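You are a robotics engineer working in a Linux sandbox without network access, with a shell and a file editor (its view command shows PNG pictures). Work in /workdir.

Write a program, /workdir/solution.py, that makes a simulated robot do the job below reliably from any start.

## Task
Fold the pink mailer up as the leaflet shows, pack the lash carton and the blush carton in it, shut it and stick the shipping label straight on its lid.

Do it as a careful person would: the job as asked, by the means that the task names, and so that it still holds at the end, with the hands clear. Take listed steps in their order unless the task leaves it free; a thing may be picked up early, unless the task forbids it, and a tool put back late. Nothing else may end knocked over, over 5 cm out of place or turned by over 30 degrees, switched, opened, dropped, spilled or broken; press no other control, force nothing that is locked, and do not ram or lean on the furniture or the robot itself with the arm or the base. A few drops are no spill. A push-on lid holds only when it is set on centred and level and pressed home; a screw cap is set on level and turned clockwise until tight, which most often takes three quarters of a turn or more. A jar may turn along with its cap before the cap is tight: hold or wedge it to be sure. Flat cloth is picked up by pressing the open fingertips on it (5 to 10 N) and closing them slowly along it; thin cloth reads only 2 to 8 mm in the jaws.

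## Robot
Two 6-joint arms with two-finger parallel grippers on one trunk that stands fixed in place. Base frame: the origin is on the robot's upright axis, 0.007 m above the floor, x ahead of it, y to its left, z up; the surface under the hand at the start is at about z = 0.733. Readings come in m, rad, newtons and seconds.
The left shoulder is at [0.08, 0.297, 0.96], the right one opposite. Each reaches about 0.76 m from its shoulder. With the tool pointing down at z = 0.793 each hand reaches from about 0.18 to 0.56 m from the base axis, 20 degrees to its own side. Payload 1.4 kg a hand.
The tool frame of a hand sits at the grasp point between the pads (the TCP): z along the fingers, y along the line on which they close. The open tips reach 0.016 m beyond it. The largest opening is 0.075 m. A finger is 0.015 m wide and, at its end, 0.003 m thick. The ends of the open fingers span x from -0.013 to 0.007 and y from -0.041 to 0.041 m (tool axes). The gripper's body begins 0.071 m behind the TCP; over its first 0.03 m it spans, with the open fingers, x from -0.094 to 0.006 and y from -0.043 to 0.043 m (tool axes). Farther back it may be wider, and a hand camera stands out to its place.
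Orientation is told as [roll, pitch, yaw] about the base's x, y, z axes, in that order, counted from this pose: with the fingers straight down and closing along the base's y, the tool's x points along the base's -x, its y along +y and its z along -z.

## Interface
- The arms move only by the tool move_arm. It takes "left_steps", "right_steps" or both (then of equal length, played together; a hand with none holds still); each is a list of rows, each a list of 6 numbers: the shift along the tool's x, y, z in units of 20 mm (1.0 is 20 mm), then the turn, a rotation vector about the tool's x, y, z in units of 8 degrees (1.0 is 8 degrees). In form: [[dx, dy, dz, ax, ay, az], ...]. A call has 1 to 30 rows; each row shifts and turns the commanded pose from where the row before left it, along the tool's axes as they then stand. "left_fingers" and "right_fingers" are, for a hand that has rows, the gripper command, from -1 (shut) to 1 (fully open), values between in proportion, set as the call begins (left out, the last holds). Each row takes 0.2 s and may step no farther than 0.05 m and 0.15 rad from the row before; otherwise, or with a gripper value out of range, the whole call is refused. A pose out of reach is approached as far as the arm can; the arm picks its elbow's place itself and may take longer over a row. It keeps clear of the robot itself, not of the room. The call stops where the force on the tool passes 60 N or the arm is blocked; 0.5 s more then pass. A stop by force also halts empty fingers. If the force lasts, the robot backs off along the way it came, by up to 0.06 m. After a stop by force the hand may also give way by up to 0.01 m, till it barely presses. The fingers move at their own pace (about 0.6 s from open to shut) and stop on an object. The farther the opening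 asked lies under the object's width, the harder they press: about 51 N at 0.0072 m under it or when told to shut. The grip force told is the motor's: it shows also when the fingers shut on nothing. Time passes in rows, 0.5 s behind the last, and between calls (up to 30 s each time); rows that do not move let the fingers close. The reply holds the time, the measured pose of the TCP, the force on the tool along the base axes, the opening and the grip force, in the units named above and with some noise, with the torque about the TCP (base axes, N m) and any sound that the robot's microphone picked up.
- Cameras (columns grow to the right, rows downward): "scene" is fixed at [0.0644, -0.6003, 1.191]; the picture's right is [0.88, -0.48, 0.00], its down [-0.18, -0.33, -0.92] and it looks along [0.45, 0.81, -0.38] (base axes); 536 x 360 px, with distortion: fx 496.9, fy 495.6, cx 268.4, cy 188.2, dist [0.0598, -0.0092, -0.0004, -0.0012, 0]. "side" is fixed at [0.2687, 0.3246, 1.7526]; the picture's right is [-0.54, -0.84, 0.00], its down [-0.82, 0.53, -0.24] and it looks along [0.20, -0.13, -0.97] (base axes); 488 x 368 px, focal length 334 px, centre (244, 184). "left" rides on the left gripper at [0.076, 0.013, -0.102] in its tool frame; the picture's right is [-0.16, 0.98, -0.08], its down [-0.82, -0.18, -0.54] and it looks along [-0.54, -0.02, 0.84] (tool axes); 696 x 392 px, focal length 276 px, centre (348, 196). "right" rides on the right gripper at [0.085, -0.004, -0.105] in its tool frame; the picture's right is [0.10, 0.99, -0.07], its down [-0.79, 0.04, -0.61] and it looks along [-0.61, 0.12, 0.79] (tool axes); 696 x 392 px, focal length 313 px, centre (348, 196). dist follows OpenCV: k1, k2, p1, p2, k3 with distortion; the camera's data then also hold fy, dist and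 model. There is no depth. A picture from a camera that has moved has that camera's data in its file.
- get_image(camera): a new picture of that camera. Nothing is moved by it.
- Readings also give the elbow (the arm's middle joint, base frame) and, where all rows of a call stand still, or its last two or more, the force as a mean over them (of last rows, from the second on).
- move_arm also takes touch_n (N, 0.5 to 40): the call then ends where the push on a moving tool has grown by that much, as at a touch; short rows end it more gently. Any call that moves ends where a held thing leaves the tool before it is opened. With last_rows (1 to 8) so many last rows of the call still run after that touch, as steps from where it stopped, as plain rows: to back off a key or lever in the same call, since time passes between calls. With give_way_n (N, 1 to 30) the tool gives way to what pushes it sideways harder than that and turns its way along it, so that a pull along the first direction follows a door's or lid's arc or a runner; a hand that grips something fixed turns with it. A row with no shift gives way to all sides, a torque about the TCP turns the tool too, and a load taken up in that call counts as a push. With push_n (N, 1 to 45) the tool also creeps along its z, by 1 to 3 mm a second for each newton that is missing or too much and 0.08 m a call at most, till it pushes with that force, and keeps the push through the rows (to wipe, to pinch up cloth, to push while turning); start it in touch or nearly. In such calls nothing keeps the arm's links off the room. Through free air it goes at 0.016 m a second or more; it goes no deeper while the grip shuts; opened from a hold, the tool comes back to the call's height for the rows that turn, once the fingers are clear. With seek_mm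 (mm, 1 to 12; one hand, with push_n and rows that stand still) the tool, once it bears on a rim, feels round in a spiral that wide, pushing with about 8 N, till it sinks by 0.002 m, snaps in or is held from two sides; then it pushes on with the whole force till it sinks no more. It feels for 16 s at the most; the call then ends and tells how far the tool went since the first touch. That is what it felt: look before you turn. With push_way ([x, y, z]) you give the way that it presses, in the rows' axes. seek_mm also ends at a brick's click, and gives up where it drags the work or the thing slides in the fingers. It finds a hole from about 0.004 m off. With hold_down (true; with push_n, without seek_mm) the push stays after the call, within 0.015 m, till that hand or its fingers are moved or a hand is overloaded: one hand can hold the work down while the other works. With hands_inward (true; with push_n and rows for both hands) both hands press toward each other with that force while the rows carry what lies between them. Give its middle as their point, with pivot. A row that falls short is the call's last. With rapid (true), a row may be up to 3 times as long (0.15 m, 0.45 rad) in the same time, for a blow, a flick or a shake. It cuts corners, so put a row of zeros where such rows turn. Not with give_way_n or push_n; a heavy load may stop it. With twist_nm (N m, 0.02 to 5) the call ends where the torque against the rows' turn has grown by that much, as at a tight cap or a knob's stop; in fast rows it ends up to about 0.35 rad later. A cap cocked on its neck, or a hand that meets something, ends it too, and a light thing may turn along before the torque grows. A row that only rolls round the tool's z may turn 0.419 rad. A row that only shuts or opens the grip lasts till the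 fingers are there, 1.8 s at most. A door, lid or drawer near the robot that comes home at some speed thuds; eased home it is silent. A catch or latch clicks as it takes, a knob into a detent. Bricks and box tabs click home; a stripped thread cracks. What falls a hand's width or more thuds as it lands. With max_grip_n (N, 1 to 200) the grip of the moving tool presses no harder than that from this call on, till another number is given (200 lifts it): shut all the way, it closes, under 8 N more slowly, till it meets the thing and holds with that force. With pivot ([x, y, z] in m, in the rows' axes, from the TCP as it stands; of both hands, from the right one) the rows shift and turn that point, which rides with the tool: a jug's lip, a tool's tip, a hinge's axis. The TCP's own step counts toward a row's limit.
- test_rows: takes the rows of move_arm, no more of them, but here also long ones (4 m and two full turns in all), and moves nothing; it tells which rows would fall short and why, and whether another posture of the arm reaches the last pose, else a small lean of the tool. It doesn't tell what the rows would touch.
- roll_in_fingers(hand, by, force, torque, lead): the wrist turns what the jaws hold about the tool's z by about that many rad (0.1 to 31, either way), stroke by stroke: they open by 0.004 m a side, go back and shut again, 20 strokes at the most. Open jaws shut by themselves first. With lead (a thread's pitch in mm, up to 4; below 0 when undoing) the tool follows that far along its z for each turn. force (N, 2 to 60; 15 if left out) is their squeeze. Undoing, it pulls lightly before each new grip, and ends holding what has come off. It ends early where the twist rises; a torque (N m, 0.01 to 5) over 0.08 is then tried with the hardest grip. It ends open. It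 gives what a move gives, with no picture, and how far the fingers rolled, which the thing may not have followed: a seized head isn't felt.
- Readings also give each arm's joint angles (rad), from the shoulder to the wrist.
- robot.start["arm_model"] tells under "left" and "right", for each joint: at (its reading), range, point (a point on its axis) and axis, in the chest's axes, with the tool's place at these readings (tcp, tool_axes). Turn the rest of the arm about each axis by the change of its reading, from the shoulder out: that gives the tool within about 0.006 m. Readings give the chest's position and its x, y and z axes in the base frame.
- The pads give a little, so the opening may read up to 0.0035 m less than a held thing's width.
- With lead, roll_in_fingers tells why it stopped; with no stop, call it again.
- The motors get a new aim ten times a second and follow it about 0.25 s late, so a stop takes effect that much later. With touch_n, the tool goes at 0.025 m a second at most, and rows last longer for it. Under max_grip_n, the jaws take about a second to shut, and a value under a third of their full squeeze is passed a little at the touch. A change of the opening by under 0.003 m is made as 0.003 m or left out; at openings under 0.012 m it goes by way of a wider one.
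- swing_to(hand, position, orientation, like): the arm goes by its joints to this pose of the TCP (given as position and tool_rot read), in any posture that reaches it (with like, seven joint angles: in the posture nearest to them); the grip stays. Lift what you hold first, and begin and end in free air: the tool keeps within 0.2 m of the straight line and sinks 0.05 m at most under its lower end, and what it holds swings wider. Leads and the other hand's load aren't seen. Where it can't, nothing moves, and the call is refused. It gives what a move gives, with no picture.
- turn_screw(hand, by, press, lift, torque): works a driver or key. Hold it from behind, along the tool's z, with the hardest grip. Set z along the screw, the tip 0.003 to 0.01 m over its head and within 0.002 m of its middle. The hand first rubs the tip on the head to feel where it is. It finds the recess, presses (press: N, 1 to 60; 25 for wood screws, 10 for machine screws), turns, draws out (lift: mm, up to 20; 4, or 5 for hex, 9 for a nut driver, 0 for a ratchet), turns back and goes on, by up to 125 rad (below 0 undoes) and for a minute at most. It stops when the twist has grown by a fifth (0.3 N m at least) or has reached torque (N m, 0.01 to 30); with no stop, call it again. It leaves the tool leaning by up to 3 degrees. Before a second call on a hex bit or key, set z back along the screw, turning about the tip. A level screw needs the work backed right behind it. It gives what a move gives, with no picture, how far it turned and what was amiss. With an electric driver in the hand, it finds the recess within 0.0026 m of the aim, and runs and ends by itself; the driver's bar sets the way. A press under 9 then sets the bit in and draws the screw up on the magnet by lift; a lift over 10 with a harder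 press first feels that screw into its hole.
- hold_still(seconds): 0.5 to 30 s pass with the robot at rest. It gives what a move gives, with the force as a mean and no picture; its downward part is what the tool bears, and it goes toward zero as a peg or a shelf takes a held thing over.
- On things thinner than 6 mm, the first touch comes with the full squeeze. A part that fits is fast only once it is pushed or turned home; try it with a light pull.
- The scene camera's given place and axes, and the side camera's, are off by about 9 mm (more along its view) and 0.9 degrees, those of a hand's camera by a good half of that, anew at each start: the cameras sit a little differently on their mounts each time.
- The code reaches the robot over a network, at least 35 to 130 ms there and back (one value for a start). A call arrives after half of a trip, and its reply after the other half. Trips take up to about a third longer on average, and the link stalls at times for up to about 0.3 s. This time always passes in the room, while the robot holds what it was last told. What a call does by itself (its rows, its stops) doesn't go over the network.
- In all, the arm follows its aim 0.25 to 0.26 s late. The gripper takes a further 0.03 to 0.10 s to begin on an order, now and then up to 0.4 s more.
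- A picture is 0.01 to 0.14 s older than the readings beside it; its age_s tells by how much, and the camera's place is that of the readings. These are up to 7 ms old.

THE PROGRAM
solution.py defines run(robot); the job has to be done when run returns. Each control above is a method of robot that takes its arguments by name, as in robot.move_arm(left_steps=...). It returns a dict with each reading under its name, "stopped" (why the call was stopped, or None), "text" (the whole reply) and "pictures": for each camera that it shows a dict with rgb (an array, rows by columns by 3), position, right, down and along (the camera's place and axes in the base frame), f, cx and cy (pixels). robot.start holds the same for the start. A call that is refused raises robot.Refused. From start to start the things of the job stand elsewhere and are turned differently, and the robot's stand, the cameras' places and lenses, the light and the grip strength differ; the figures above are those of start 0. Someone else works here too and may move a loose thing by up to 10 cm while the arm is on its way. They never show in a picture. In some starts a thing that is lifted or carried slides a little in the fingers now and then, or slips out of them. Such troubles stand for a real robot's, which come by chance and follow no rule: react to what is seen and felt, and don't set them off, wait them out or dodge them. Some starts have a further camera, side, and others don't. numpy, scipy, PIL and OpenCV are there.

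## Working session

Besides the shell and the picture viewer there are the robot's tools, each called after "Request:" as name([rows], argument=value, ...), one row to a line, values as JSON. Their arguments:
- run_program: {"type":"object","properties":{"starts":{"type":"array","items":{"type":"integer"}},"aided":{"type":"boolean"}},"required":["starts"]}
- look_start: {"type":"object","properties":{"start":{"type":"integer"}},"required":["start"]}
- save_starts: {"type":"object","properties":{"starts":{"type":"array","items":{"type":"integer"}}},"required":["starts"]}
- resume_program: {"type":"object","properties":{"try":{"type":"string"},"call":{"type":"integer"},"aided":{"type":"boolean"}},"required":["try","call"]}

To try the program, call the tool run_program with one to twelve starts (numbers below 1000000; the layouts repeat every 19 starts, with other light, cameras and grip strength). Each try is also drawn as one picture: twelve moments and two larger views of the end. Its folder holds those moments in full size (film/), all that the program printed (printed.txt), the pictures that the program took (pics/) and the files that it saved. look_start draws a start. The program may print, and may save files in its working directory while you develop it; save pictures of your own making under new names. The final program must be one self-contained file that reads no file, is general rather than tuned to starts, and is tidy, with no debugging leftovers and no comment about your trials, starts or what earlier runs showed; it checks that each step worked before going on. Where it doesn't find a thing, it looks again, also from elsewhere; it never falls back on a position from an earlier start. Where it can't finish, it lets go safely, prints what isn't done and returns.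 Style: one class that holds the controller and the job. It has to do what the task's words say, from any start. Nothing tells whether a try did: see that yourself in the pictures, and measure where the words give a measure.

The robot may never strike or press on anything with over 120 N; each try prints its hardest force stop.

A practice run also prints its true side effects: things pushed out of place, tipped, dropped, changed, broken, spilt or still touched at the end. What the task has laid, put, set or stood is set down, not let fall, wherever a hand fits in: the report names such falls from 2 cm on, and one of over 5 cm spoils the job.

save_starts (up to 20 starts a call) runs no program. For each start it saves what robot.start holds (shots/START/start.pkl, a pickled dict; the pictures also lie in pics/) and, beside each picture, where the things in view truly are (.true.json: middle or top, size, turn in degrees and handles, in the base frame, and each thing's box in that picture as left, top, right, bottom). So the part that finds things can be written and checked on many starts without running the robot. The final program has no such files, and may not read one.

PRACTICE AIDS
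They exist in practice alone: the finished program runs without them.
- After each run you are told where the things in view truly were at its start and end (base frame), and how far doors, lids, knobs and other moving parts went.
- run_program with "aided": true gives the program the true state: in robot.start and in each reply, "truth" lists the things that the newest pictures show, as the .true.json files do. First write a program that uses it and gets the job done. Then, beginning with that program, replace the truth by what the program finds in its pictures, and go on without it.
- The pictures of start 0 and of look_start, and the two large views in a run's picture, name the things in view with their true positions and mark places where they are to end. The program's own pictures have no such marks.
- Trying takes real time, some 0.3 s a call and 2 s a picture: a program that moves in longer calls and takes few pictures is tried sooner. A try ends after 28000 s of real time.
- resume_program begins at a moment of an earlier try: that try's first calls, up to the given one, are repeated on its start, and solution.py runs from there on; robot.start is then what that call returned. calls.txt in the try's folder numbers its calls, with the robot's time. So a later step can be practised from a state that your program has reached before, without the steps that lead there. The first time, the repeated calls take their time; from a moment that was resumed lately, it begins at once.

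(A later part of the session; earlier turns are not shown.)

```bash
cd /workdir; python3 - <<'E'
import pickle,numpy as np,glob
from lib import *
for f in sorted(glob.glob('runs/*/log.pkl')):
    if 'on_carton' not in open(f.replace('log.pkl','solution.py')).read(): continue
    L=pickle.load(open(f,'rb'));T={};pr=None
    for name,k,r,st in L:
        fr={t['name']:t for t in r.get('truth') or []};T.update(fr)
        if name=='move_arm' and k.get('left_fingers')==-1 and k.get('max_grip_n',99)<20 and r['left_gripper_width']>.03 and 'lash carton' in T:
            c=min(('lash carton','blush carton'),key=lambda c:np.linalg.norm(np.array(T[c]['centre'])-r['left_position']) if c in T else 9)
            print(f[5:-8],r['n'],c[:5],k['max_grip_n'],T[c]['size'][1],pr['left_gripper_width'],r['left_gripper_width'],r['left_finger_force'],round(r['time']-pr['time'],2),r['left_wrist_force'])
        if 'time' in r and 'left_position' in r: pr=r
E
```

```text
081_start9 196 blush 8 0.05 0.0743 0.0484 9.4 3.2 [2.4, -0.6, 0.7]
087_start107 38 blush 8 0.054 0.0749 0.0521 6.1 3.0 [-0.1, 1.3, 0.2]
087_start19 38 blush 8 0.056 0.0749 0.055 6.5 2.8 [0.7, 0.3, 0.3]
088_start107 39 blush 8 0.054 0.0749 0.0521 5.4 2.9 [-2.3, 1.4, -1.3]
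088_start19 38 blush 8 0.056 0.0749 0.055 5.8 2.7 [0.6, 0.9, 0.7]
089_start107 38 blush 8 0.054 0.0749 0.0521 5.9 2.9 [0.1, 1.2, -0.1]
089_start21 38 blush 8 0.056 0.0749 0.0555 9.0 2.8 [-0.6, -0.5, 0.7]
090_start22 56 lash  8 0.045 0.0669 0.0445 7.7 2.9 [-0.5, -0.3, 0.1]
090_start26 37 lash  8 0.049 0.0711 0.0474 7.0 3.0 [0.1, 0.7, 1.2]
090_start26 46 blush 8 0.048 0.072 0.0465 8.6 3.2 [-1.6, -0.7, 0.7]
093_start22 37 lash  8 0.045 0.0678 0.0445 7.8 3.0 [-0.4, -0.1, 0.3]
093_start28 38 blush 8 0.05 0.075 0.0493 6.5 3.2 [2.0, 0.4, 0.0]
093_start28 47 lash  8 0.048 0.072 0.0475 10.8 3.1 [-1.4, 0.1, -0.3]
094_start22 295 lash  8 0.045 0.0691 0.0442 10.4 3.0 [0.6, -0.2, -0.1]
094_start22 317 blush 8 0.051 0.0749 0.0506 10.5 3.2 [-2.0, 1.1, 0.1]
094_start22 327 blush 8 0.051 0.0749 0.0506 10.8 2.9 [-0.2, 0.4, 0.6]
095_start200 38 lash  8 0.042 0.0649 0.041 4.8 2.9 [-0.2, 0.2, -0.2]
095_start201 38 blush 8 0.053 0.075 0.0525 8.2 2.9 [-0.6, -0.5, -0.3]
095_start201 47 blush 8 0.053 0.0747 0.0522 9.5 3.1 [0.2, 0.1, -0.2]
096_start200 38 lash  8 0.042 0.0649 0.041 5.0 3.0 [-1.3, 0.0, 0.5]
096_start201 38 blush 8 0.053 0.075 0.0525 7.3 3.0 [0.0, -0.5, -0.9]
099_start301 38 lash  8 0.044 0.067 0.0437 9.0 3.0 [-0.5, 1.0, 0.0]
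099_start301 282 lash  8 0.044 0.0691 0.0437 9.1 3.3 [-0.3, 0.1, 0.2]
099_start301 304 blush 8 0.053 0.0746 0.0521 7.7 3.0 [-1.4, -0.1, -0.3]
099_start301 320 blush 8 0.053 0.0749 0.0523 6.7 3.0 [0.4, 0.4, 0.5]
099_start302 38 lash  8 0.045 0.0671 0.0443 11.0 3.0 [-1.7, 0.0, 0.5]
099_start302 311 lash  8 0.045 0.069 0.0445 7.5 3.2 [-0.6, -0.2, 0.2]
099_start302 332 blush 8 0.048 0.072 0.0477 11.7 3.0 [-1.3, -0.2, 0.0]
099_start303 38 lash  8 0.043 0.066 0.0425 8.1 3.0 [-0.8, 1.4, 0.7]
099_start303 52 blush 8 0.049 0.0705 0.0482 9.9 3.0 [-0.2, 0.3, 1.8]
099_start306 37 blush 8 0.056 0.075 0.0557 8.7 2.6 [1.7, 0.0, 2.2]
099_start306 314 lash  8 0.042 0.066 0.0418 7.7 3.0 [-0.7, -0.3, 0.1]
099_start306 328 lash  8 0.042 0.0631 0.0418 6.9 3.0 [-0.4, -0.9, 0.6]
099_start306 346 blush 8 0.056 0.0748 0.0557 7.4 2.8 [0.3, 0.2, 0.0]
099_start306 372 blush 8 0.056 0.075 0.0557 6.7 2.6 [-0.5, -1.8, 0.6]
099_start306 397 blush 8 0.056 0.0748 0.0557 6.9 2.8 [-0.6, -0.5, 0.7]
099_start306 422 blush 8 0.056 0.075 0.0557 6.5 2.6 [0.6, 0.4, 0.4]
100_start303 47 lash  8 0.043 0.0646 0.0424 11.2 3.0 [-0.4, 0.8, -0.4]
100_start303 58 blush 8 0.049 0.072 0.0482 10.5 3.0 [-2.1, 0.0, 0.9]
100_start304 38 blush 8 0.056 0.0751 0.0545 9.6 3.1 [0.4, 1.4, 1.0]
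100_start304 319 lash  8 0.044 0.0689 0.0428 9.6 3.2 [-0.5, -0.1, 1.3]
100_start304 340 blush 8 0.056 0.0749 0.0547 9.2 2.8 [0.0, -0.3, 0.6]
100_start305 38 lash  8 0.044 0.068 0.0435 7.0 3.2 [0.8, -1.0, 0.9]
100_start307 38 lash  8 0.045 0.066 0.045 5.2 2.8 [-0.6, 0.2, 0.8]
100_start308 38 blush 8 0.055 0.0751 0.0544 7.7 2.8 [0.1, -0.1, -0.1]
100_start308 50 lash  8 0.046 0.0659 0.0459 9.8 2.8 [1.8, 0.5, -0.4]
100_start309 38 lash  8 0.048 0.075 0.0471 9.0 3.2 [-0.5, 0.4, 0.5]
100_start309 53 blush 8 0.05 0.075 0.0493 7.2 3.0 [0.0, -0.8, -0.6]
100_start311 37 lash  8 0.049 0.07 0.0483 6.9 3.0 [-1.1, 0.2, 0.2]
100_start311 48 blush 8 0.048 0.0721 0.048 5.3 3.1 [1.1, -0.5, 0.6]
100_start312 48 blush 8 0.049 0.0737 0.0488 7.2 3.2 [-1.1, -0.3, 1.0]
100_start312 393 lash  8 0.043 0.0677 0.0425 8.0 3.3 [0.4, -0.6, 1.5]
100_start312 413 blush 8 0.049 0.0745 0.0485 10.7 3.3 [-0.3, -0.8, -0.2]
100_start313 38 blush 8 0.05 0.0711 0.0479 7.7 2.9 [-2.1, 0.5, -0.1]
100_start313 60 lash  8 0.048 0.0707 0.0439 5.9 3.8 [0.5, 0.2, 0.6]
100_start313 343 lash  8 0.048 0.0694 0.0432 6.4 3.2 [0.2, 0.0, 0.1]
100_start313 362 blush 8 0.05 0.0721 0.0483 6.0 3.0 [0.3, 1.2, 0.6]
100_start314 39 lash  8 0.042 0.0651 0.0377 5.2 3.7 [2.0, 0.3, 0.1]
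```

```bash
cd /workdir && for r in 100_start304 100_start312 100_start313 099_start301 099_start302 099_start306; do echo "## $r"; grep -B1 -E "== state .* (rside|lside)" runs/$r/out.txt | grep seen | grep -oE " (fw|bw)=[0-9]+" | tr -d '\n'; echo; grep -E "\] (105|hold) " runs/$r/out.txt | grep -oE "\] (105|hold)| (fw|bw)=[0-9]+|tilt[0-9]+" | tr -d '\n'; echo; done; H='lbe|lfe|rbe|rfe|llw|rlw|l|riw|row|rwt' ./x.sh 100_start304 245 310 | cut -c1-120
```

```text
## 100_start304
 bw=88 fw=89 bw=89 fw=90
] hold] hold bw=29] hold bw=89 fw=86] 105 bw=84 fw=90] hold bw=88 fw=90] 105 bw=88 fw=90] hold bw=89 fw=90] hold bw=89 fw=90] hold bw=90 fw=90
## 100_start312
 bw=88 fw=90 bw=89 fw=91
] hold] hold bw=29] hold bw=89 fw=86] 105 bw=86 fw=91] hold bw=88 fw=91] 105 fw=91] hold bw=89 fw=90] hold bw=89 fw=91] hold bw=89 fw=90] hold bw=90 fw=91] hold bw=90 fw=90] hold bw=91 fw=90
## 100_start313
 bw=88 fw=90 bw=89 fw=89
] hold] hold bw=29] hold bw=88 fw=86] 105 bw=86 fw=90] hold bw=88 fw=91] 105 fw=90] hold bw=89 fw=90] hold bw=89 fw=91] hold bw=89 fw=90
## 099_start301
 bw=88 fw=90 bw=89 fw=90
] hold] hold bw=30] hold bw=89 fw=86] 105 bw=86 fw=90] hold bw=88 fw=91] 105 fw=91
## 099_start302
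 bw=88 fw=88 bw=89 fw=90
] hold] hold bw=30] hold bw=89 fw=86] 105 bw=86 fw=89] hold bw=88 fw=90] 105 fw=90
## 099_start306
 bw=88 fw=88 bw=89 fw=90
] hold] hold bw=29] hold bw=86 fw=85] 105 bw=84 fw=89] hold bw=88 fw=91] 105 fw=90] hold bw=89 fw=90
245 pinch l[10 -2 2] w2.2 r[0 -5 4] w2.5 box[-2 2 1] -1 bw=88 fw=90 liw=4 low=29 lwt=5
246 up l[-5 -4 -5] w2.2 r[-3 -5 4] w2.5 box[-5 2 3] -0 tilt1 fw=90 low=90 lwt=4
248 off l[1 -2 -3] w30.1 r[-2 -3 4] w2.5 box[-5 2 2] -0 tilt1 bw=88 fw=90 low=44
254 under l[-2 -1 1] w0.0 box[-1 0 2] -0 tilt1 bw=88 fw=90 low=44
255 up l[3 -3 -2] w0.0 box[-1 0 1] 0 bw=88 fw=90 low=90 lwt=3
256 open l[8 -2 2] w63.5 box[-1 0 1] 0 bw=88 fw=90 liw=8 low=90 lwt=12
257 55 l[0 -3 -1] w63.5 box[-1 0 0] 0 bw=88 fw=90 liw=14 low=90 lwt=39
258 105 l[-6 -2 -2] w57.6 box[-1 0 0] 0 bw=88 fw=90 liw=15 low=86 lwt=93
259 48 l[-2 -8 -6] w47.7 box[-1 0 0] 0 bw=88 fw=90 liw=38 low=89 lwt=98
260 38 l[-1 -13 -7] w37.6 box[-1 0 0] 0 bw=88 fw=90 liw=54 low=89 lwt=98
261 29 l[0 -15 -3] w29.0 box[-1 0 0] 0 bw=88 fw=90 liw=63 low=89 lwt=98
262 soft 24 l[3 -15 -3] w9.9 box[0 1 0] -0 bw=88 fw=90 liw=109 low=90 lwt=70
263 pressed 14 l[3 -14 1] w10.4 box[0 1 0] -0 bw=88 fw=90 liw=109 low=90 lwt=69
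264 pressed 16 l[4 -14 -4] w14.2 box[0 0 0] 0 bw=89 fw=89 liw=109 low=90 lwt=69
265 pressed 22 l[5 -14 -4] w13.1 box[0 0 0] 0 bw=89 fw=89 liw=109 low=90 lwt=69
TROUBLE build_side:1730 the inner wall did not lock
288 grip r[2 -2 1] w2.5 box[-2 -0 0] 0 bw=89 fw=89 liw=109 lwt=70
290 hold r[0 -4 4] w2.5 box[-3 -5 0] 0 bw=89 fw=90 liw=108 lwt=70
297 6 l[-3 -4 3] w0.0 box[0 -0 0] -0 bw=89 fw=90 liw=108 low=90 lwt=70
298 15 l[-1 -4 4] w0.0 box[0 -0 0] -0 bw=89 fw=90 liw=108 low=90 lwt=70
299 25 l[-3 -5 0] w0.0 box[0 -0 0] -0 bw=89 fw=90 liw=107 low=90 lwt=70
300 off box[0 -0 0] -0 bw=89 fw=90 liw=108 low=90 lwt=70
== state 308 lside
 lash [-417. 97. 9.] 64 0 blush [-504. -13. 8.] -49 0 shipping [319. 44. 75.] 25 0
```

```bash
cd /workdir && H='rbe|rfe|llw|rlw|l|riw|row|rwt|bw|fw' ./x.sh 100_start304 254 500 | sed -E 's/ box\[[^]]*\] -?[0-9]+//; s/ [lr]\[[^]]*\]//g' | awk 'NR<16 || NR%6==0' | cut -c1-100; grep -n "PANELS = " -A24 src/a_head.py
```

```text
254 under w0.0 tilt1 lbe=88 lfe=86 low=44
255 up w0.0 lbe=90 lfe=90 low=90 lwt=3
256 open w63.5 lbe=90 lfe=90 liw=8 low=90 lwt=12
257 55 w63.5 lbe=90 lfe=90 liw=14 low=90 lwt=39
258 105 w57.6 lbe=89 lfe=89 liw=15 low=86 lwt=93
259 48 w47.7 lbe=89 lfe=90 liw=38 low=89 lwt=98
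260 38 w37.6 lbe=89 lfe=89 liw=54 low=89 lwt=98
261 29 w29.0 lbe=89 lfe=90 liw=63 low=89 lwt=98
262 soft 24 w9.9 lbe=90 lfe=90 liw=109 low=90 lwt=70
263 pressed 14 w10.4 lbe=90 lfe=90 liw=109 low=90 lwt=69
264 pressed 16 w14.2 lbe=90 lfe=90 liw=109 low=90 lwt=69
265 pressed 22 w13.1 lbe=90 lfe=90 liw=109 low=90 lwt=69
TROUBLE build_side:1730 the inner wall did not lock
288 grip w2.5 liw=109 lwt=70
290 hold w2.5 liw=108 lwt=70
299 25 w0.0 lbe=90 liw=107 low=90 lwt=70
320 up w42.8 lbe=90 low=90
341 up w54.7 liw=108 lwt=70
362 grip w2.5 liw=108 low=90 lwt=70
379 90 w66.1 liw=107 low=90 lwt=70
399 hold w2.5 liw=106 low=90 lwt=70
415 135 w65.9 liw=82 low=87 lwt=67 BENT{'r': 2}
427 off w36.2 liw=82 low=87 lwt=67 tf=44
446 grip w43.4 liw=83 low=87 lwt=66 tf=108 BENT{'r': 9}
452 held w70.0 liw=83 low=87 lwt=66 tf=57
troubled:1953 <attempt:1826 <experiment:1986 Exception('too many')
84:PANELS = {
85-    "floor": (None, (0, 0), 0, [(-98.2, -56.5), (98.2, -56.5), (98.2, 56.5), (-98.2, 56.5)]),
86-    "front": ("floor", (0, -1), 56.5, [(95, -56.5), (-95, -56.5), (-95, -119.4), (95, -119.4)]),
87-    "back": ("floor", (0, 1), 56.5, [(-95, 56.5), (95, 56.5), (95, 119.4), (-95, 119.4)]),
88-    "lid": ("back", (0, 1), 119.4, [(-87.2, 119.4), (87.2, 119.4), (87.2, 229.2), (-87.2, 229.2)]),
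89-    "tuck": ("lid", (0, 1), 229.2, [(-82, 229.2), (82, 229.2), (82, 270), (76, 281), (66, 286),
90-                                    (-66, 286), (-76, 281), (-82, 270)]),
91-    **{f"{side} {name}": (parent.format(side), (-sign, 0), crease, [(-sign * x, y) for x, y in corners])
92-       for side, sign in SIDE.items() for name, parent, crease, corners in (
93-           ("front ear", "front", 95, [(95, -59.5), (95, -117.5), (123, -115.5), (147, -101.5), (147, -62.5)]),
94-           ("back ear", "back", 95, [(95, 59.5), (95, 117.5), (123, 115.5), (147, 101.5), (147, 62.5)]),
95-           ("outer", "floor", 98.2, [(98.2, -58), (98.2, 58), (161.3, 58), (161.3, -58)]),
96-           ("top", "{} outer", 161.3, [(161.3, -53.6), (161.3, 53.6), (168, 53.6), (168, -53.6)]),
97-           ("inner", "{} top", 168, [(168, -53.6), (168, 53.6), (229, 51.3), (229, -51.3)]),
98-           ("wing", "lid", 87.2, [(87.2, 222.5), (87.2, 122), (98, 124.5), (110, 131.5), (121, 142.5),
99-                                  (131, 155), (140.3, 170), (140.3, 205)]))}}
100-
101-# How far the creases that don't stay within 0 to 100 degrees may be found bent.
102-SWING = {"ear": (-56, 101), "lid": (-52, 93), "wing": (-12, 113), "tuck": (-12, 113)}
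103-
104-
105-def require(condition, trouble):
106-    if not condition:
107-        raise RuntimeError(trouble)
108-
```

```bash
cd /workdir && for p in 097 098 099 100; do H='lbe|lfe|rbe|rfe|llw|rlw|l|bw|fw' ./r.sh $p 'soft [0-9]+|pressed [0-9]+|25' | sed -E 's/ [lr]\[[^]]*\]//g; s/^[0-9]+ //; s/ tilt[0-9]+//; s/(l[iw][wt]=.*) riw=[0-9]+ rwt=[0-9]+/\1/; s/ [lr]iw=/ /; s/ [lr]wt=/\//; s/pressed /p/; s/soft /s/' | tr '\n' ';' | sed 's/##/\n/g' | grep w; done | cut -c1-330
```

```text
 098_start200;p14 z15 roll2 w9.2 107/73;p22 z14 roll1 w9.4 104/76 CLICK;p30 z9 roll2 w9.4 100/80;
 099_start301;s24 w8.9 110/71 CLICK;p14 w9.4 100/80;25 w0.0 90/90;s24 w9.1 105/75 CLICK;p14 w9.6 100/80;25 w0.0 92/87 TROUBLE TROUBLE TROUBLE TROUBLE;
 099_start302;s24 w15.0 102/71;s36 w8.7 107/73;p14 w9.1 104/77;p22 w9.3 101/79;p30 w9.3 100/80 CLICK;25 w0.0 92/88;s24 w14.1 104/70;s36 w8.7 108/73;p14 w9.1 102/78;p22 w9.1 101/79;p30 w9.1 101/80 CLICK;25 w0.0 94/87 TROUBLE TROUBLE TROUBLE TROUBLE;
 099_start303;s24 w8.8 112/68;p14 w8.7 112/68;p22 w8.8 112/68;p30 w8.8 112/69 TROUBLE;s24 w29.7 117 row=91;s36 w23.4 124 row=91/-4;s200 w9.2 129/41;p14 w10.1 120/60;p22 w10.2 119/60;p30 w10.2 119/60 TROUBLE;s24 w8.7 120/60;p14 w9.2 119/60;p22 w9.2 119/60;p30 w9.3 119/61 TROUBLE;s24 w8.6 120/60;p14 w8.6 119/60;p22 w8.6 119/61;p30
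 099_start306;s24 w8.8 107/73;p14 w8.8 106/74;p22 w8.8 106/74;p30 w8.8 104/76 CLICK;25 w0.0 93/88;s24 w8.8 110/70;p14 w8.8 108/72;p22 w8.8 108/72 TROUBLE CLICK;25 w0.0 94/87 TROUBLE TROUBLE TROUBLE TROUBLE;
 100_start304;s24 w9.7 110/69;p14 w9.4 104/76;p16 w12.2 100/80 CLICK;p22 w12.4 100/80;25 w0.0 93/87;s24 w9.9 109/70;p14 w10.4 109/69;p16 w14.2 109/69;p22 w13.1 109/69 TROUBLE;25 w0.0 107/70; lash [-417. 97. 9.] 64 0 blush [-504. -13. 8.] -49 0 shipping [319. 44. 75.] 25 0; lash [27. 5. 12.] 0 0 blush [-504. -12. 8.] -49 0 shippi
 100_start307;s24 w8.9 117/63;p14 w9.2 117/63;p16 w12.2 117/63;p22 w12.2 117/63 TROUBLE;s24 w8.7 120/60;p14 w9.2 119/60;p16 w12.3 119/60;p22 w12.3 119/60 TROUBLE;s24 w8.7 120/60;p14 w8.7 119/60;p16 w12.7 119/60;p22 w12.7 119/60 TROUBLE TROUBLE;
 100_start311;s24 w9.1 123/56;p14 w9.0 120/60;p16 w13.0 118/58;p22 w13.0 118/59 TROUBLE;s24 w29.7 111 row=91/4;s36 w24.9 123 row=91/-5;s200 w10.6 140/11;p14 w9.6 119/60;p16 w12.6 119/60;p22 w12.6 119/60 TROUBLE;s24 w8.8 118/62;p14 w9.2 117/63;p16 w12.8 119/59;p22 w12.8 119/59 TROUBLE;s24 w31.4 106 row=91/5;s36 w27.2 118 row=91/-
 100_start312;s24 w8.8 109/71 CLICK;p14 w9.4 100/80;25 w0.0 91/88;s24 w8.8 110/70;p14 w9.4 103/78;p16 w12.3 101/78;p22 w12.3 101/78 TROUBLE CLICK;s24 w8.8 98/82;p14 w8.8 98/82;p16 w12.9 97/83;p22 w13.0 97/83 TROUBLE;s24 w9.0 97/84;p14 w9.4 97/84;p16 w12.3 96/84;p22 w12.3 96/84 TROUBLE;25 w0.0 93/86 TROUBLE TROUBLE;
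 100_start313;s24 w8.8 110/70 CLICK;p14 w9.2 100/81;25 w0.0 93/87;s24 w9.9 110/69 CLICK;p14 w9.5 99/81 TROUBLE;s24 w5.4 96/84;25 w0.0 92/87;
 100_start314;s24 w8.9 116/64;p14 w9.2 116/64;p16 w12.2 116/64;p22 w12.2 116/64 TROUBLE;s24 w8.5 119/60;p14 w8.5 119/61;p16 w12.6 118/61;p22 w12.6 118/61 TROUBLE;s24 w8.9 120/60;p14 w9.2 119/61;p16 w12.6 119/61;p22 w12.2 119/61 TROUBLE;s24 w8.9 120/60;p14 w9.2 119/61;p16 w12.2 119/61;p22 w12.2 118/61 TROUBLE;
```

```bash
cd /workdir && for p in 096 099 100; do H='lbe|lfe|rfe|llw|rlw|tf' ./r.sh $p 'bend \(142[^)]*\)|bend \(148[^)]*\)|held' | grep -vE "riw|lash|CLICK$" | sed -E 's/^[0-9]+ //; s/bend \(14., -.., ., (..)\)/b\1/; s/ r\[[^]]*\] w[0-9.]+//; s/ w[0-9.]+//; s/ fw=[0-9]+//; s/( TROUBLE)+/ T/; s/ CLICK//g' | tr '\n' ';' | sed 's/##/\n/g' | grep bw | cut -c1-260; done; for r in runs/09[69]_* runs/100_*; do echo -n "${r##*start}:$(grep -B1 '== state .* walls' $r/out.txt | grep -oE ' bw=[0-9]+| b[+-][0-9]+' | tr -d '\n') "; done; cat t72.py
```

```text
 096_start200;b26 l[6 -12 -2] bw=139 l=-43;held l[5 -20 -21] bw=162 l=-69 T;
 099_start301;b18 l[2 -18 -9] bw=148 l=-51;b26 l[3 -15 -6] bw=151 l=-56;held l[2 -19 -18] bw=162 l=-69 T;
 099_start302;b18 l[3 -19 -7] bw=149 l=-52;b26 l[5 -19 -11] bw=155 l=-60;held l[5 -21 -16] bw=162 l=-68 T;
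 099_start303;b18 l[-1 -1 -6] bw=142 l=-43;b26 l[-1 2 -2] bw=145 l=-48;held l[-1 -4 -18] bw=161 l=-66 T;
 099_start306;b18 l[-5 -9 -9] bw=143 l=-45;b26 l[-4 -8 -8] bw=146 l=-50;held l[-4 -13 -21] bw=162 l=-68 T TROUBLE TROUBLE TROUBLE TROUBLE;
 100_start303;b18 l[-2 1 -5] bw=143 l=-42 T;
 100_start304;b18 l[-2 -18 -12] bw=147 l=-51;b26 l[-1 -18 -12] bw=150 l=-56;held l[-1 -21 -21] bw=162 l=-69 T;
 100_start307;b18 l[6 -20 -10] bw=150 l=-54;b26 l[7 -22 -17] bw=162 l=-67;held l[7 -22 -18] bw=162 l=-68 T;
 100_start308;b18 l[-2 0 2] bw=140 l=-39;b26 l[-2 2 3] bw=141 l=-41;held l[-1 0 0] bw=146 l=-47 T;
 100_start311;b18 l[-4 -6 -8] bw=140 l=-42;b26 l[-4 -4 -6] bw=142 l=-45;held l[-4 -8 -12] bw=149 l=-54 T;
 100_start312;b18 l[6 -20 -7] bw=148 l=-51;b26 l[4 -16 -5] bw=151 l=-56;held l[4 -20 -16] bw=162 l=-69 T TROUBLE TROUBLE TROUBLE TROUBLE;
 100_start313;b18 l[0 -21 -13] bw=147 l=-51;b26 l[1 -20 -12] bw=150 l=-56;held l[1 -23 -22] bw=162 l=-70 T;held bw=91 liw=92 lwt=87 l=91 rwt=87;
 100_start314;b18 l[1 -9 -4] bw=145 l=-46;b26 l[0 -9 -4] bw=148 l=-50;held l[-1 -12 -15] bw=162 l=-66 T;
200: bw=89 201: bw=90 301: bw=90 302: bw=90 303: bw=87 306: bw=89 303: 304: bw=90 305: 307: bw=90 308: 309: 311: bw=82 312: bw=90 313: bw=90 314: bw=90 from lib import *
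import sys,glob
out=[]
for run in sorted(glob.glob('runs/09[569]_*')+glob.glob('runs/100_*')):
    L=pickle.load(open(run+'/log.pkl','rb')); prev=None
    for name,k,r,st in L:
        if name!='move_arm': continue
        d=pickle.loads(st); j=MailerJob.__new__(MailerJob); j.reading=r
        for h in SIDE:
            if h+'_steps' not in k or prev is None: continue
            aim=d['aim'][h]; m=re.search(r'row (\d+) \((\w+)',r['stopped'] or ''); B=m and 'blocked' in r['stopped'] and m[2]==h
            if m and not B: continue
            if B:
                aim=prev[0]['aim'][h]; j.reading=prev[1]
                for row in k[h+'_steps'][:int(m[1])]: aim=aim@nudge(np.array(row)*([20]*3+[8*DEG]*3))
            g=invert(j.read_tool(h))@aim; dq=(arm_joints(h,aim)[0]-j.read_joints(h))/DEG; j.reading=r
            out.append((np.abs(dq).max(),bool(B),f"{run[5:]} {r['n']} {h[0]} gap {np.linalg.norm(g[:3,3]):.0f} rot {np.linalg.norm(to_rotvec(g[:3,:3]))/DEG:.0f} dq {dq.round()} rows {len(k[h+'_steps'])} steps {[round(20*np.linalg.norm(x[:3])) for x in k[h+'_steps'][:4]]}"))
        prev=d,r
for o in [o for o in out if o[1]]+sorted([o for o in out if not o[1]])[::-1][:9]: print(*o[1:])
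```

```bash
cd /workdir && python3 t72.py | sed 's/ rows.*//' ; H='lfe|rfe|tf|rlw' ./x.sh 100_start308 98 135 | cut -c1-135 | head -24
```

```text
True 096_start201 109 l gap 185 rot 42 dq [-1.  9.  8. 18. 19.  4.]
True 100_start303 127 l gap 190 rot 47 dq [-0. 10.  5. 26. 14.  6.]
True 100_start308 145 l gap 192 rot 48 dq [-1.  9.  7. 21. 26.  6.]
False 100_start304 342 l gap 76 rot 57 dq [-11.  -5.   7.   1.  -9. -46.]
False 096_start200 104 l gap 146 rot 37 dq [-0.  7.  5. 14. 24.  3.]
False 095_start200 110 l gap 158 rot 36 dq [-0.  7.  6. 13. 24.  2.]
False 100_start304 116 l gap 124 rot 32 dq [-1.  6.  4.  9. 23.  4.]
False 100_start314 104 l gap 146 rot 37 dq [-0.  7.  5. 15. 21.  4.]
False 100_start311 114 l gap 148 rot 37 dq [-1.  6.  5. 16. 21.  4.]
False 099_start306 115 l gap 148 rot 37 dq [-1.  7.  5. 16. 21.  4.]
False 100_start312 113 l gap 167 rot 41 dq [-0.  7.  6. 21. 17.  5.]
False 095_start201 115 l gap 169 rot 39 dq [-0.  8.  7. 17. 21.  2.]
98 under l[4 -3 2] w30.0 box[3 5 0] 5 bw=22 lbe=23
99 grip l[1 -2 1] w0.0 box[3 5 0] 5 bw=22 lbe=23
107 V l[28 9 -6] w0.0 box[5 2 0] 3 bw=22 lbe=23
109 before l[0 -2 -1] w30.0 box[5 2 0] 3 bw=22 lbe=23
110 in l[1 -3 1] w30.0 box[5 2 0] 3 bw=22 lbe=23
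111 under l[3 -4 2] w30.0 box[5 2 0] 3 bw=22 lbe=23
112 grip l[1 -3 2] w0.0 box[5 2 0] 3 bw=22 lbe=23
120 V l[21 6 -4] w0.0 box[4 2 0] 3 bw=21 lbe=23
122 before l[0 -2 1] w30.0 box[4 2 0] 3 bw=21 lbe=23
123 in l[2 -2 3] w30.0 box[4 2 0] 3 bw=21 lbe=23
124 under l[0 -3 0] w30.0 box[4 2 0] 3 bw=21 lbe=23
125 grip l[3 -2 5] w2.2 box[5 2 0] 3 bw=21 lbe=23
126 50 l[-2 0 -4] w1.9 box[3 3 0] 2 bw=21 fw=49 lbe=23
127 over l[-2 -1 -3] w2.2 box[4 1 1] 1 bw=21 fw=49 lbe=23
129 pinch r[0 1 0] w2.2 box[4 1 0] 1 bw=21 fw=49 lbe=23
130 off l[1 -2 -2] w26.3 box[4 3 2] 1 tilt1 bw=21 fw=48 lbe=23
131 bent r[7 -2 10] w2.2 box[25 10 6] -12 tilt3 bw=21 fw=118 low=-5 row=3 BENT{'r': 17}
133 by l[-2 1 0] w71.8 box[4 4 2] 1 tilt1 bw=21 fw=45 lbe=23 BENT{'r': 11, 'l': 3}
134 in l[-1 -2 -5] w71.8 box[4 4 2] 1 tilt1 bw=21 fw=45 lbe=23
135 swung l[2 -3 0] w25.5 r[1 -1 -4] w2.2 box[6 -3 14] 1 tilt14 bw=27 fw=60 lbe=23 llw=4
```

```bash
cd /workdir && for r in runs/09[3-9]_* runs/100_*; do s=$(grep -E "\] V " $r/out.txt | sed -E 's/.*\] V l(\[[^]]*\]) F(\[[^]]*\]).*box(\[[^]]*\]) (-?[0-9]+)(.*)/\1\5/; s/ bw=[0-9]+ (fw=[0-9]+ )?lbe=[0-9]+ lfe/ lfe/; s/ (l|llw|bw|low)=-?[0-9]+//g; s/ tilt[0-9]//' | tr '\n' ' ' | tr -s ' '); [ -n "$s" ] && echo "${r##*runs/} $s"; done | sed 's/_start/ /' | cut -c1-200; python3 - <<'E'
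from lib import *
L=pickle.load(open('runs/100_start308/log.pkl','rb'))
j=MailerJob.__new__(MailerJob); j.__dict__.update(pickle.load(open('runs/100_start308/state_73_placed.pkl','rb'))[2])
for name,k,r,st in L:
    if r.get('n',0) in (75,76,93,94,106,107,119,120):
        j.reading=r; j.__dict__.update(pickle.loads(st)); print(r['n'],j.place_of('left'),j.tip('left')[:3,3],(j.box[:3,:3].T@j.tip('left')[:3,2]*100).round(),j.read_joints('left')/DEG,r['left_wrist_force'])
E
```

```text
093 22 [-7 -1 -3] lbe=38 [-4 4 1] lfe=44 
093 28 [-2 5 2] lbe=45 [-2 6 0] lfe=43 
095 200 [-7 -3 -3] lbe=38 [-5 14 -2] lfe=39 
095 201 [-5 0 -2] lbe=40 [-3 7 -2] lfe=41 
096 200 [-7 2 -4] lbe=38 [-4 0 -3] lfe=38 
096 201 [-3 0 -1] lbe=41 [-2 1 -2] lfe=41 
099 301 [-4 -1 0] lbe=42 [-3 0 -2] lfe=40 
099 302 [6 1 6] lbe=55 [2 3 2] lfe=48 
099 303 [26 2 -6] lbe=14 [ 1 5 -1] lfe=43 
099 306 [-5 1 -3] lbe=38 [-2 -1 -3] lfe=39 
100 303 [-5 1 -3] lbe=40 [-1 2 -3] lfe=41 
100 304 [-2 0 0] lbe=43 [-3 -1 -1] lfe=42 
100 307 [-6 2 -2] lbe=39 [-4 1 -1] lfe=40 
100 308 [-2 1 1] lbe=45 [28 5 -7] lbe=23 [28 9 -6] lbe=23 [21 6 -4] lfe=12 
100 311 [-2 -2 0] lbe=43 [ 0 -2 -3] lfe=38 
100 312 [0 0 0] lbe=44 [-1 -1 -1] lfe=41 
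100 313 [-6 -2 -3] lbe=38 [-3 -3 -3] lfe=37 
100 314 [-4 -3 -1] lbe=42 [-2 -1 -1] lfe=41 
75 [-155.5   83.2    9.7] [429.9 238.7 749.7] [   6.    1. -100.] [ -6.6  43.3   5.  -52.2  -5.6  12.1] [-3.7, 1.0, 1.3]
76 [-133.4   82.7   37.9] [432.4 216.8 777.9] [-26.   0. -97.] [-17.2  48.2  -9.6 -35.2  11.2  23.5] [-3.9, 8.2, 3.8]
93 [-156.2  -82.1    9.8] [339.9 295.2 749.8] [   6.    0. -100.] [  0.8  28.7  31.7 -63.3  -5.5  -1.5] [-1.8, 0.6, 1.3]
94 [-103.1  -76.7   30.2] [346.7 242.3 770.1] [-15.   2. -99.] [-14.8  28.4  26.2 -56.    6.6  15.2] [-3.9, 1.5, 0.8]
106 [-155.6  -80.9    8.3] [334.  286.8 748.3] [   6.    1. -100.] [  0.   27.7  33.9 -64.9  -5.6   3.9] [-0.2, 0.7, 1.9]
107 [-103.3  -73.2   31.5] [347.4 235.7 771.4] [-15.   3. -99.] [-15.3  28.5  25.6 -55.2   6.5  20.4] [-1.8, 1.9, 0.6]
119 [-155.6  -82.2    9.6] [328.8 279.  749.6] [   6.    0. -100.] [ -1.1  26.6  35.4 -65.4  -5.4   7.8] [-3.3, 2.5, 1.7]
120 [-110.4  -76.5   33.8] [341.6 235.3 773.8] [-19.   2. -98.] [-16.3  28.7  24.9 -52.9   8.2  24. ] [-1.9, 2.4, 1.0]
```

```bash
cd /workdir && cat > t73.py <<'E'
from lib import *
for run,n in (('100_start308',144),('100_start303',126),('100_start311',114),('100_start312',113),('100_start304',116)):
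    L=pickle.load(open(f'runs/{run}/log.pkl','rb')); import glob
    j=MailerJob.__new__(MailerJob); j.__dict__.update(pickle.load(open(glob.glob(f'runs/{run}/state_*_placed.pkl')[0],'rb'))[2])
    for name,k,r,st in L:
        if r.get('n',0)==n-1: j.reading=r; j.__dict__.update(pickle.loads(st))
    s=''
    for pull,press,dy in ((3,26,112),(3,32,112),(8,24,112),(12,22,112),(15,20,112),(15,25,112),(3,26,100)):
        for dip in (30,):
            at=carry(folded({"back":148})["back"],(-70,dy,0)); p=j.on_wing(148,-50,np.array([0,-pull,-press]),0,0,0,dip,at=at)
            a=j.command('left',*p); b=j.command('left',p[0],SLACK); s+=f' {pull},{press}:{np.linalg.norm((a-b)[:3,3]):.0f}'
    print(run,j.box[:2,3].round(),s,j.read_joints('left')/DEG)
E
python3 t73.py;  H='lfe|rfe|tf|rlw' ./x.sh 100_start308 139 146 | cut -c1-150; H='lfe|rfe|tf|rlw' ./x.sh 100_start304 112 118 | cut -c1-150
```

```text
100_start308 [435. 138.]  3,26:169 3,32:201 8,24:193 12,22:211 15,20:223 15,25:246 3,26:176 [ 10.8  15.6  45.2 -84.3 -60.2 -75. ]
100_start303 [455.  37.]  3,26:201 3,32:239 8,24:223 12,22:238 15,20:247 15,25:274 3,26:208 [  -9.4   26.1   64.5 -146.2  -53.1  -62.4]
100_start311 [426. 100.]  3,26:167 3,32:198 8,24:191 12,22:209 15,20:220 15,25:243 3,26:174 [  5.2  19.2  41.3 -81.1 -60.6 -75.3]
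100_start312 [422.  41.]  3,26:193 3,32:230 8,24:217 12,22:234 15,20:244 15,25:270 3,26:201 [ -7.3  16.6  47.9 -97.3 -55.9 -56.5]
100_start304 [423. 137.]  3,26:153 3,32:181 8,24:177 12,22:197 15,20:210 15,25:230 3,26:160 [ 12.   22.1  37.9 -66.3 -58.9 -89.1]
139 lid l[-1 -5 -3] w1.9 r[-2 -7 -4] w2.2 box[1 -33 54] 2 tilt50 bw=36 fw=106 lbe=23 llw=9
140 bend (126, -4, 10, 6) l[1 -7 -5] w2.2 r[14 -2 -16] w2.6 box[10 -16 29] 5 tilt8 bw=134 fw=53 lbe=7 llw=5 low=-7 lwt=3 l=-6
141 bend (140, -14, 11, 7) l[-1 -9 -6] w2.2 r[12 -3 -5] w3.0 box[7 -5 11] 6 tilt4 bw=137 fw=59 llw=4 l=-12 row=-3
142 bend (142, -42, 4, 18) l[-2 0 2] w2.2 r[1 3 1] w2.2 box[2 3 0] 3 bw=140 fw=60 lbe=-6 llw=9 l=-39
143 bend (148, -50, 3, 26) l[-2 2 3] w2.2 r[1 4 1] w2.2 box[2 3 0] 3 bw=141 fw=60 lbe=-6 llw=8 l=-41
144 held l[-1 0 0] w2.2 r[1 4 1] w2.2 box[2 3 0] 3 bw=146 fw=60 lbe=-18 llw=8 l=-47
 ! 145 203.9 ['stopped in row 1 (left hand): the arm was blocked; the commanded pose is now the measured one']
TROUBLE bend:1307 <raise_back_wall:1313 <raise_walls:1704 a move fell short (stopped in row 1 (left hand): the arm was blocked; the commanded pose is 
112 lid l[0 -5 -7] w2.2 r[0 -6 3] w2.2 box[-2 -33 58] 0 tilt52 bw=36 fw=107 lbe=22 llw=11
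113 bend (126, -4, 10, 6) l[-3 -3 -7] w2.3 r[10 2 -2] w2.7 box[-1 -16 35] 5 tilt10 bw=135 fw=50 lbe=5 llw=5 low=-8 l=-5
114 bend (140, -14, 11, 7) l[-6 -5 -11] w2.3 r[7 0 8] w2.9 box[-6 -4 14] 7 tilt6 fw=53 lbe=-7 llw=4 l=-10
115 bend (142, -42, 4, 18) l[-2 -18 -12] w2.2 r[3 -8 4] w2.3 box[-4 -11 0] 5 bw=147 fw=62 lbe=-25 llw=7 l=-51
116 bend (148, -50, 3, 26) l[-1 -18 -12] w2.2 r[3 -7 4] w2.3 box[-4 -11 0] 5 bw=150 fw=62 lbe=-33 llw=7 l=-56
117 held l[-1 -21 -21] w2.2 r[3 -7 4] w2.3 box[-5 -10 0] 5 bw=162 fw=62 lbe=-78 llw=6 l=-69
118 bend (100, -26, 0.5, 0) l[0 -12 -6] w2.2 r[3 -3 5] w2.2 box[-1 -5 2] 3 tilt1 bw=99 fw=63 lbe=-44 llw=9 l=-28
```

```bash
cd /workdir && sed -i 's/for pull,press,dy in .*/for pull,press,dy in ((3,26,112),(3,34,112),(0,36,112)):/; s/for dip in (30,):/for dip in (30,42,52):/; s/s+=f. {pull},{press}:/s+=f'"'"' {j.ease("left",p):.0f}:/' t73.py && python3 t73.py; sed -n '/^def within_reach/,/^def /p;/^def body_gap/,/^def /p' src/a_head.py; grep -n "^LOW\|^HIGH\|^HOLD\|^GIVE" src/a_head.py
```

```text
100_start308 [435. 138.]  25:169 25:179 25:180 25:211 25:221 25:221 25:203 25:209 25:207 [ 10.8  15.6  45.2 -84.3 -60.2 -75. ]
100_start303 [455.  37.]  25:201 25:205 25:200 25:251 25:254 25:245 25:244 25:244 25:234 [  -9.4   26.1   64.5 -146.2  -53.1  -62.4]
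100_start311 [426. 100.]  25:167 25:174 25:175 25:209 25:216 25:215 25:200 25:204 25:201 [  5.2  19.2  41.3 -81.1 -60.6 -75.3]
100_start312 [422.  41.]  25:193 25:201 25:197 25:242 25:248 25:242 25:234 25:237 25:229 [ -7.3  16.6  47.9 -97.3 -55.9 -56.5]
100_start304 [423. 137.]  25:153 25:160 25:163 25:190 25:197 25:200 25:181 25:184 25:184 [ 12.   22.1  37.9 -66.3 -58.9 -89.1]
def within_reach(hand, tip, joints):
    """The fingertip pose nearest to tip that the arm can take from these joint angles; it gives up orientation first."""
    if arm_joints(hand, tip @ pose(-TIP))[1] >= 0.07:
        return tip

    def misfit(x):
        gap = invert(tip) @ arm_frames(hand, x)[6] @ pose(TIP)
        return np.r_[gap[:3, 3], 30 * to_rotvec(gap[:3, :3])]

    low, high = np.r_[LOW[:2] + 0.07, -1.0, LOW[3:] + 0.07], HIGH - 0.07
    fit = least_squares(misfit, np.clip(joints, low + 0.01, high - 0.01), bounds=(low, high), max_nfev=20, ftol=1e-3)
    return arm_frames(hand, fit.x)[6] @ pose(TIP)


def arm_balls(frames):
def body_gap(frames):
    """How far the hand is from where the robot's own guard stops it in front of the shoulders."""
    guard = np.c_[carry(frames[6], [(-32, 0, -67), (82, 0, -120), (-44, 0, -185)]), [93, 45, 45]]
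    upper_arm = np.c_[np.linspace(frames[0][:3, 3] - [0, 0, 60], frames[2][:3, 3], 8), np.full(8, 30)]
    return min(block_gap(guard, pose((0, 0, 829)), (138, 440, 21)), ball_gap(guard[:2], upper_arm))


def joint_torques(frames, point, force, torque=None):
26:LOW = np.array([-2.58, -1.536, -1.536, -3.107, -1.536, -2.059])
27:HIGH = np.array([2.58, 2.059, 1.483, -0.035, 1.536, 2.059])
29:GIVE = np.array([0.24, 0.11, 0.04, 0.12, 0.08, 0.1])
34:HOLD = 12.5
```

```bash
cd /workdir && cp -r src src_v6 && python3 - <<'E'
from ed import sub
sub('b_core','''        joints += self.trim[hand] + joint_torques(arm_frames(hand, joints), tip[:3, 3], *push) * (1 + GIVE) / STIFFNESS
''','''        frames = arm_frames(hand, joints)
        strain = joint_torques(frames, tip[:3, 3], *push) * (1 + GIVE) / STIFFNESS
        lead = np.linalg.norm((arm_frames(hand, joints + strain)[6] - frames[6])[:3, 3])
        joints += self.trim[hand] + strain * MOST_LEAD / max(lead, MOST_LEAD)
''')
sub('a_head','HOLD = 12.5\n','HOLD = 12.5\nMOST_LEAD = 162\n')
sub('e_fold','''        for press in (26, 32):
            bend((62, 0, 0, 148, -50, 3, press))
            self.note(self.robot.hold_still(seconds=9)); status(self, "held", "left", "right")
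            if self.lag("left")[2] < -8:
                break
''','''        bend((62, 0, 0, 148, -50, 2, 28))
        for _ in range(7):
            height = self.lag("left")[2]
            self.note(self.robot.hold_still(seconds=7)); status(self, "held", "left", "right")
            if height - 1.5 < self.lag("left")[2] < -10:
                break
''')
sub('e_fold','''depth=depth, dip=10, rake=22) for depth in (-70, 0)], swing[2:]''','''depth=depth, dip=10, rake=22) for depth in (-70, 0)], []''')
sub('d_plan','first_clear(x, 2, 40, 150, OUTLINE, 50)','first_clear(x, 2, 90, 150, OUTLINE, 50)')
sub('e_fold','''    def prise(self, hand, arc, length, top=46):''','''    def prise(self, hand, arc, length, push, top=46):''')
sub('e_fold','''arc(length, 0, 3, 6, -4), arc(length, 0, 3, 5.5, -1)]''','''arc(length, 0, 3, push + 0.5, -4), arc(length, 0, 3, push, -1)]''')
sub('e_fold','''3 - 0.4 * a, 5.5, 1.6''','''3 - 0.4 * a, push, 1.6''')
sub('e_fold','''        for _ in range(4):
            self.prise("left", self.by_edge("left", -95, 82 * way), 52)''','''        for push in (5.8, 7, 8, 7):
            self.prise("left", self.by_edge("left", -95, 82 * way), 52, push)''')
E
sed -n 30,40p src/a_head.py; grep -n "NOOKS" -B2 -A6 src/a_head.py | head -30; H=zz ./x.sh 100_start305 52 175 | grep -vE " over " | sed 's/ w0.0//g' | head -24; H=zz ./x.sh 100_start309 68 135 | grep -vE " over " | sed 's/ w0.0//g' | head -20
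```

```text
DOWN = np.diag([-1.0, 1.0, -1.0])
TIP = np.array([0.0, 0.0, 16.0])
BASE = np.eye(4)
SLACK = np.zeros((2, 3))
HOLD = 12.5
MOST_LEAD = 162

# The arm's shape as rows of balls: the frame that carries a row, its first and last ball (x, y, z, radius), its count.
SHAPE = [(frame, np.linspace(first, last, count)) for frame, first, last, count in (
    (6, (0, 0, 10, 6), (-8, 0, -50, 16), 5), (6, (-12, 0, -4, 6), (-79, 0, -55, 10), 5),
    (6, (-85, -35, -67, 11), (-85, 35, -67, 11), 4), (6, (-5, -35, -67, 11), (-5, 35, -67, 11), 4),
78-
79-# Nooks of the outline that face each other: a fingertip's seat in the one and in the other (x, y, way out in degrees).
80:NOOKS = [((-114, 124, 166), (114, 124, 14))]
81-for far_nook in ((154, 65, 45), (114, 124, 14), (89, 230, 37)):
82:    NOOKS += [((-154, -65, -135), far_nook), ((154, -65, -45), (-far_nook[0], far_nook[1], 180 - far_nook[2]))]
83-
84-# Its panels: the one it hangs on, the way from there, how far out its crease lies, and its corners on the blank.
85-PANELS = {
86-    "floor": (None, (0, 0), 0, [(-98.2, -56.5), (98.2, -56.5), (98.2, 56.5), (-98.2, 56.5)]),
87-    "front": ("floor", (0, -1), 56.5, [(95, -56.5), (-95, -56.5), (-95, -119.4), (95, -119.4)]),
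88-    "back": ("floor", (0, 1), 56.5, [(-95, 56.5), (95, 56.5), (95, 119.4), (-95, 119.4)]),
53 slid 31 to 134 l[2 14 0] r[18 -14 2] box[5 -1 0] 7 
54 slid on l[6 -6 0] r[-39 22 2] box[-7 -1 0] -4 
55 slid on l[6 -7 0] r[-17 20 -5] box[-8 2 0] -5 
64 slid -12 to 129 l[6 5 0] r[-8 -5 2] box[-5 1 0] 0 
73 slid -16 to 129 l[4 5 0] r[-10 -6 2] box[-4 1 0] 0 
74 slid on l[4 5 0] r[-9 -7 1] box[-4 1 0] 0 
75 slid on l[3 5 0] r[-10 -7 1] box[-4 1 0] 0 
84 slid -18 to 129 l[3 9 1] r[-7 -4 1] box[-4 1 0] 0 
92 slid -17 to 129 l[-2 7 1] r[-8 -6 2] box[-4 1 0] 0 
93 slid on l[-2 8 1] r[-9 -6 2] box[-4 1 0] 0 
94 slid on l[-1 7 1] r[-8 -7 1] box[-4 1 0] 0 
103 slid -19 to 129 l[2 8 0] r[-33 17 -4] box[-6 2 0] -1 
104 slid on l[2 8 0] r[-7 9 -7] box[-1 2 0] 0 
105 slid on l[2 8 0] r[-8 8 -7] box[-1 2 0] 0 
113 slid -17 to 129 l[5 10 0] r[-34 16 -6] box[-2 3 0] -1 
114 slid on l[5 10 0] r[-7 8 -6] box[-1 4 0] 0 
115 slid on l[-8 3 1] r[-8 6 -6] box[-3 3 0] 1 
126 slid -13 to 131 l[3 11 0] r[-9 -2 1] box[-5 5 0] 0 
127 slid on l[4 11 0] r[-8 -3 1] box[-5 5 0] 0 
128 slid on l[4 11 1] r[-9 -3 1] box[-5 5 0] 0 
137 slid -14 to 131 l[3 12 1] r[-8 -1 2] box[-5 5 0] 1 
138 slid on l[3 12 1] r[-8 -1 1] box[-5 5 0] 1 
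139 slid on l[4 12 1] r[-9 -1 1] box[-5 5 0] 1 
147 slid -13 to 131 l[2 12 1] r[-10 0 2] box[-5 5 0] 0 
90 slid 5 to 244 l[5 2 2] r[-9 1 1] box[-8 -3 0] 0 
 ! 91 98.9 ["left hand out of reach, approached as far as the arm can: row 1 (row 1: the arm would meet the robot's body; short by 0.012 m and 0.035 r
TROUBLE slide_blank:1114 <bring_blank:1124 <lay_out:1690 a move fell short (out of reach)
 ! 114 122.9 ["left hand out of reach, approached as far as the arm can: row 1 (row 1: the arm would meet the robot's body; short by 0.007 m and 0.0 r
TROUBLE slide_blank:1108 <bring_blank:1124 <lay_out:1690 a move fell short (out of reach)
```

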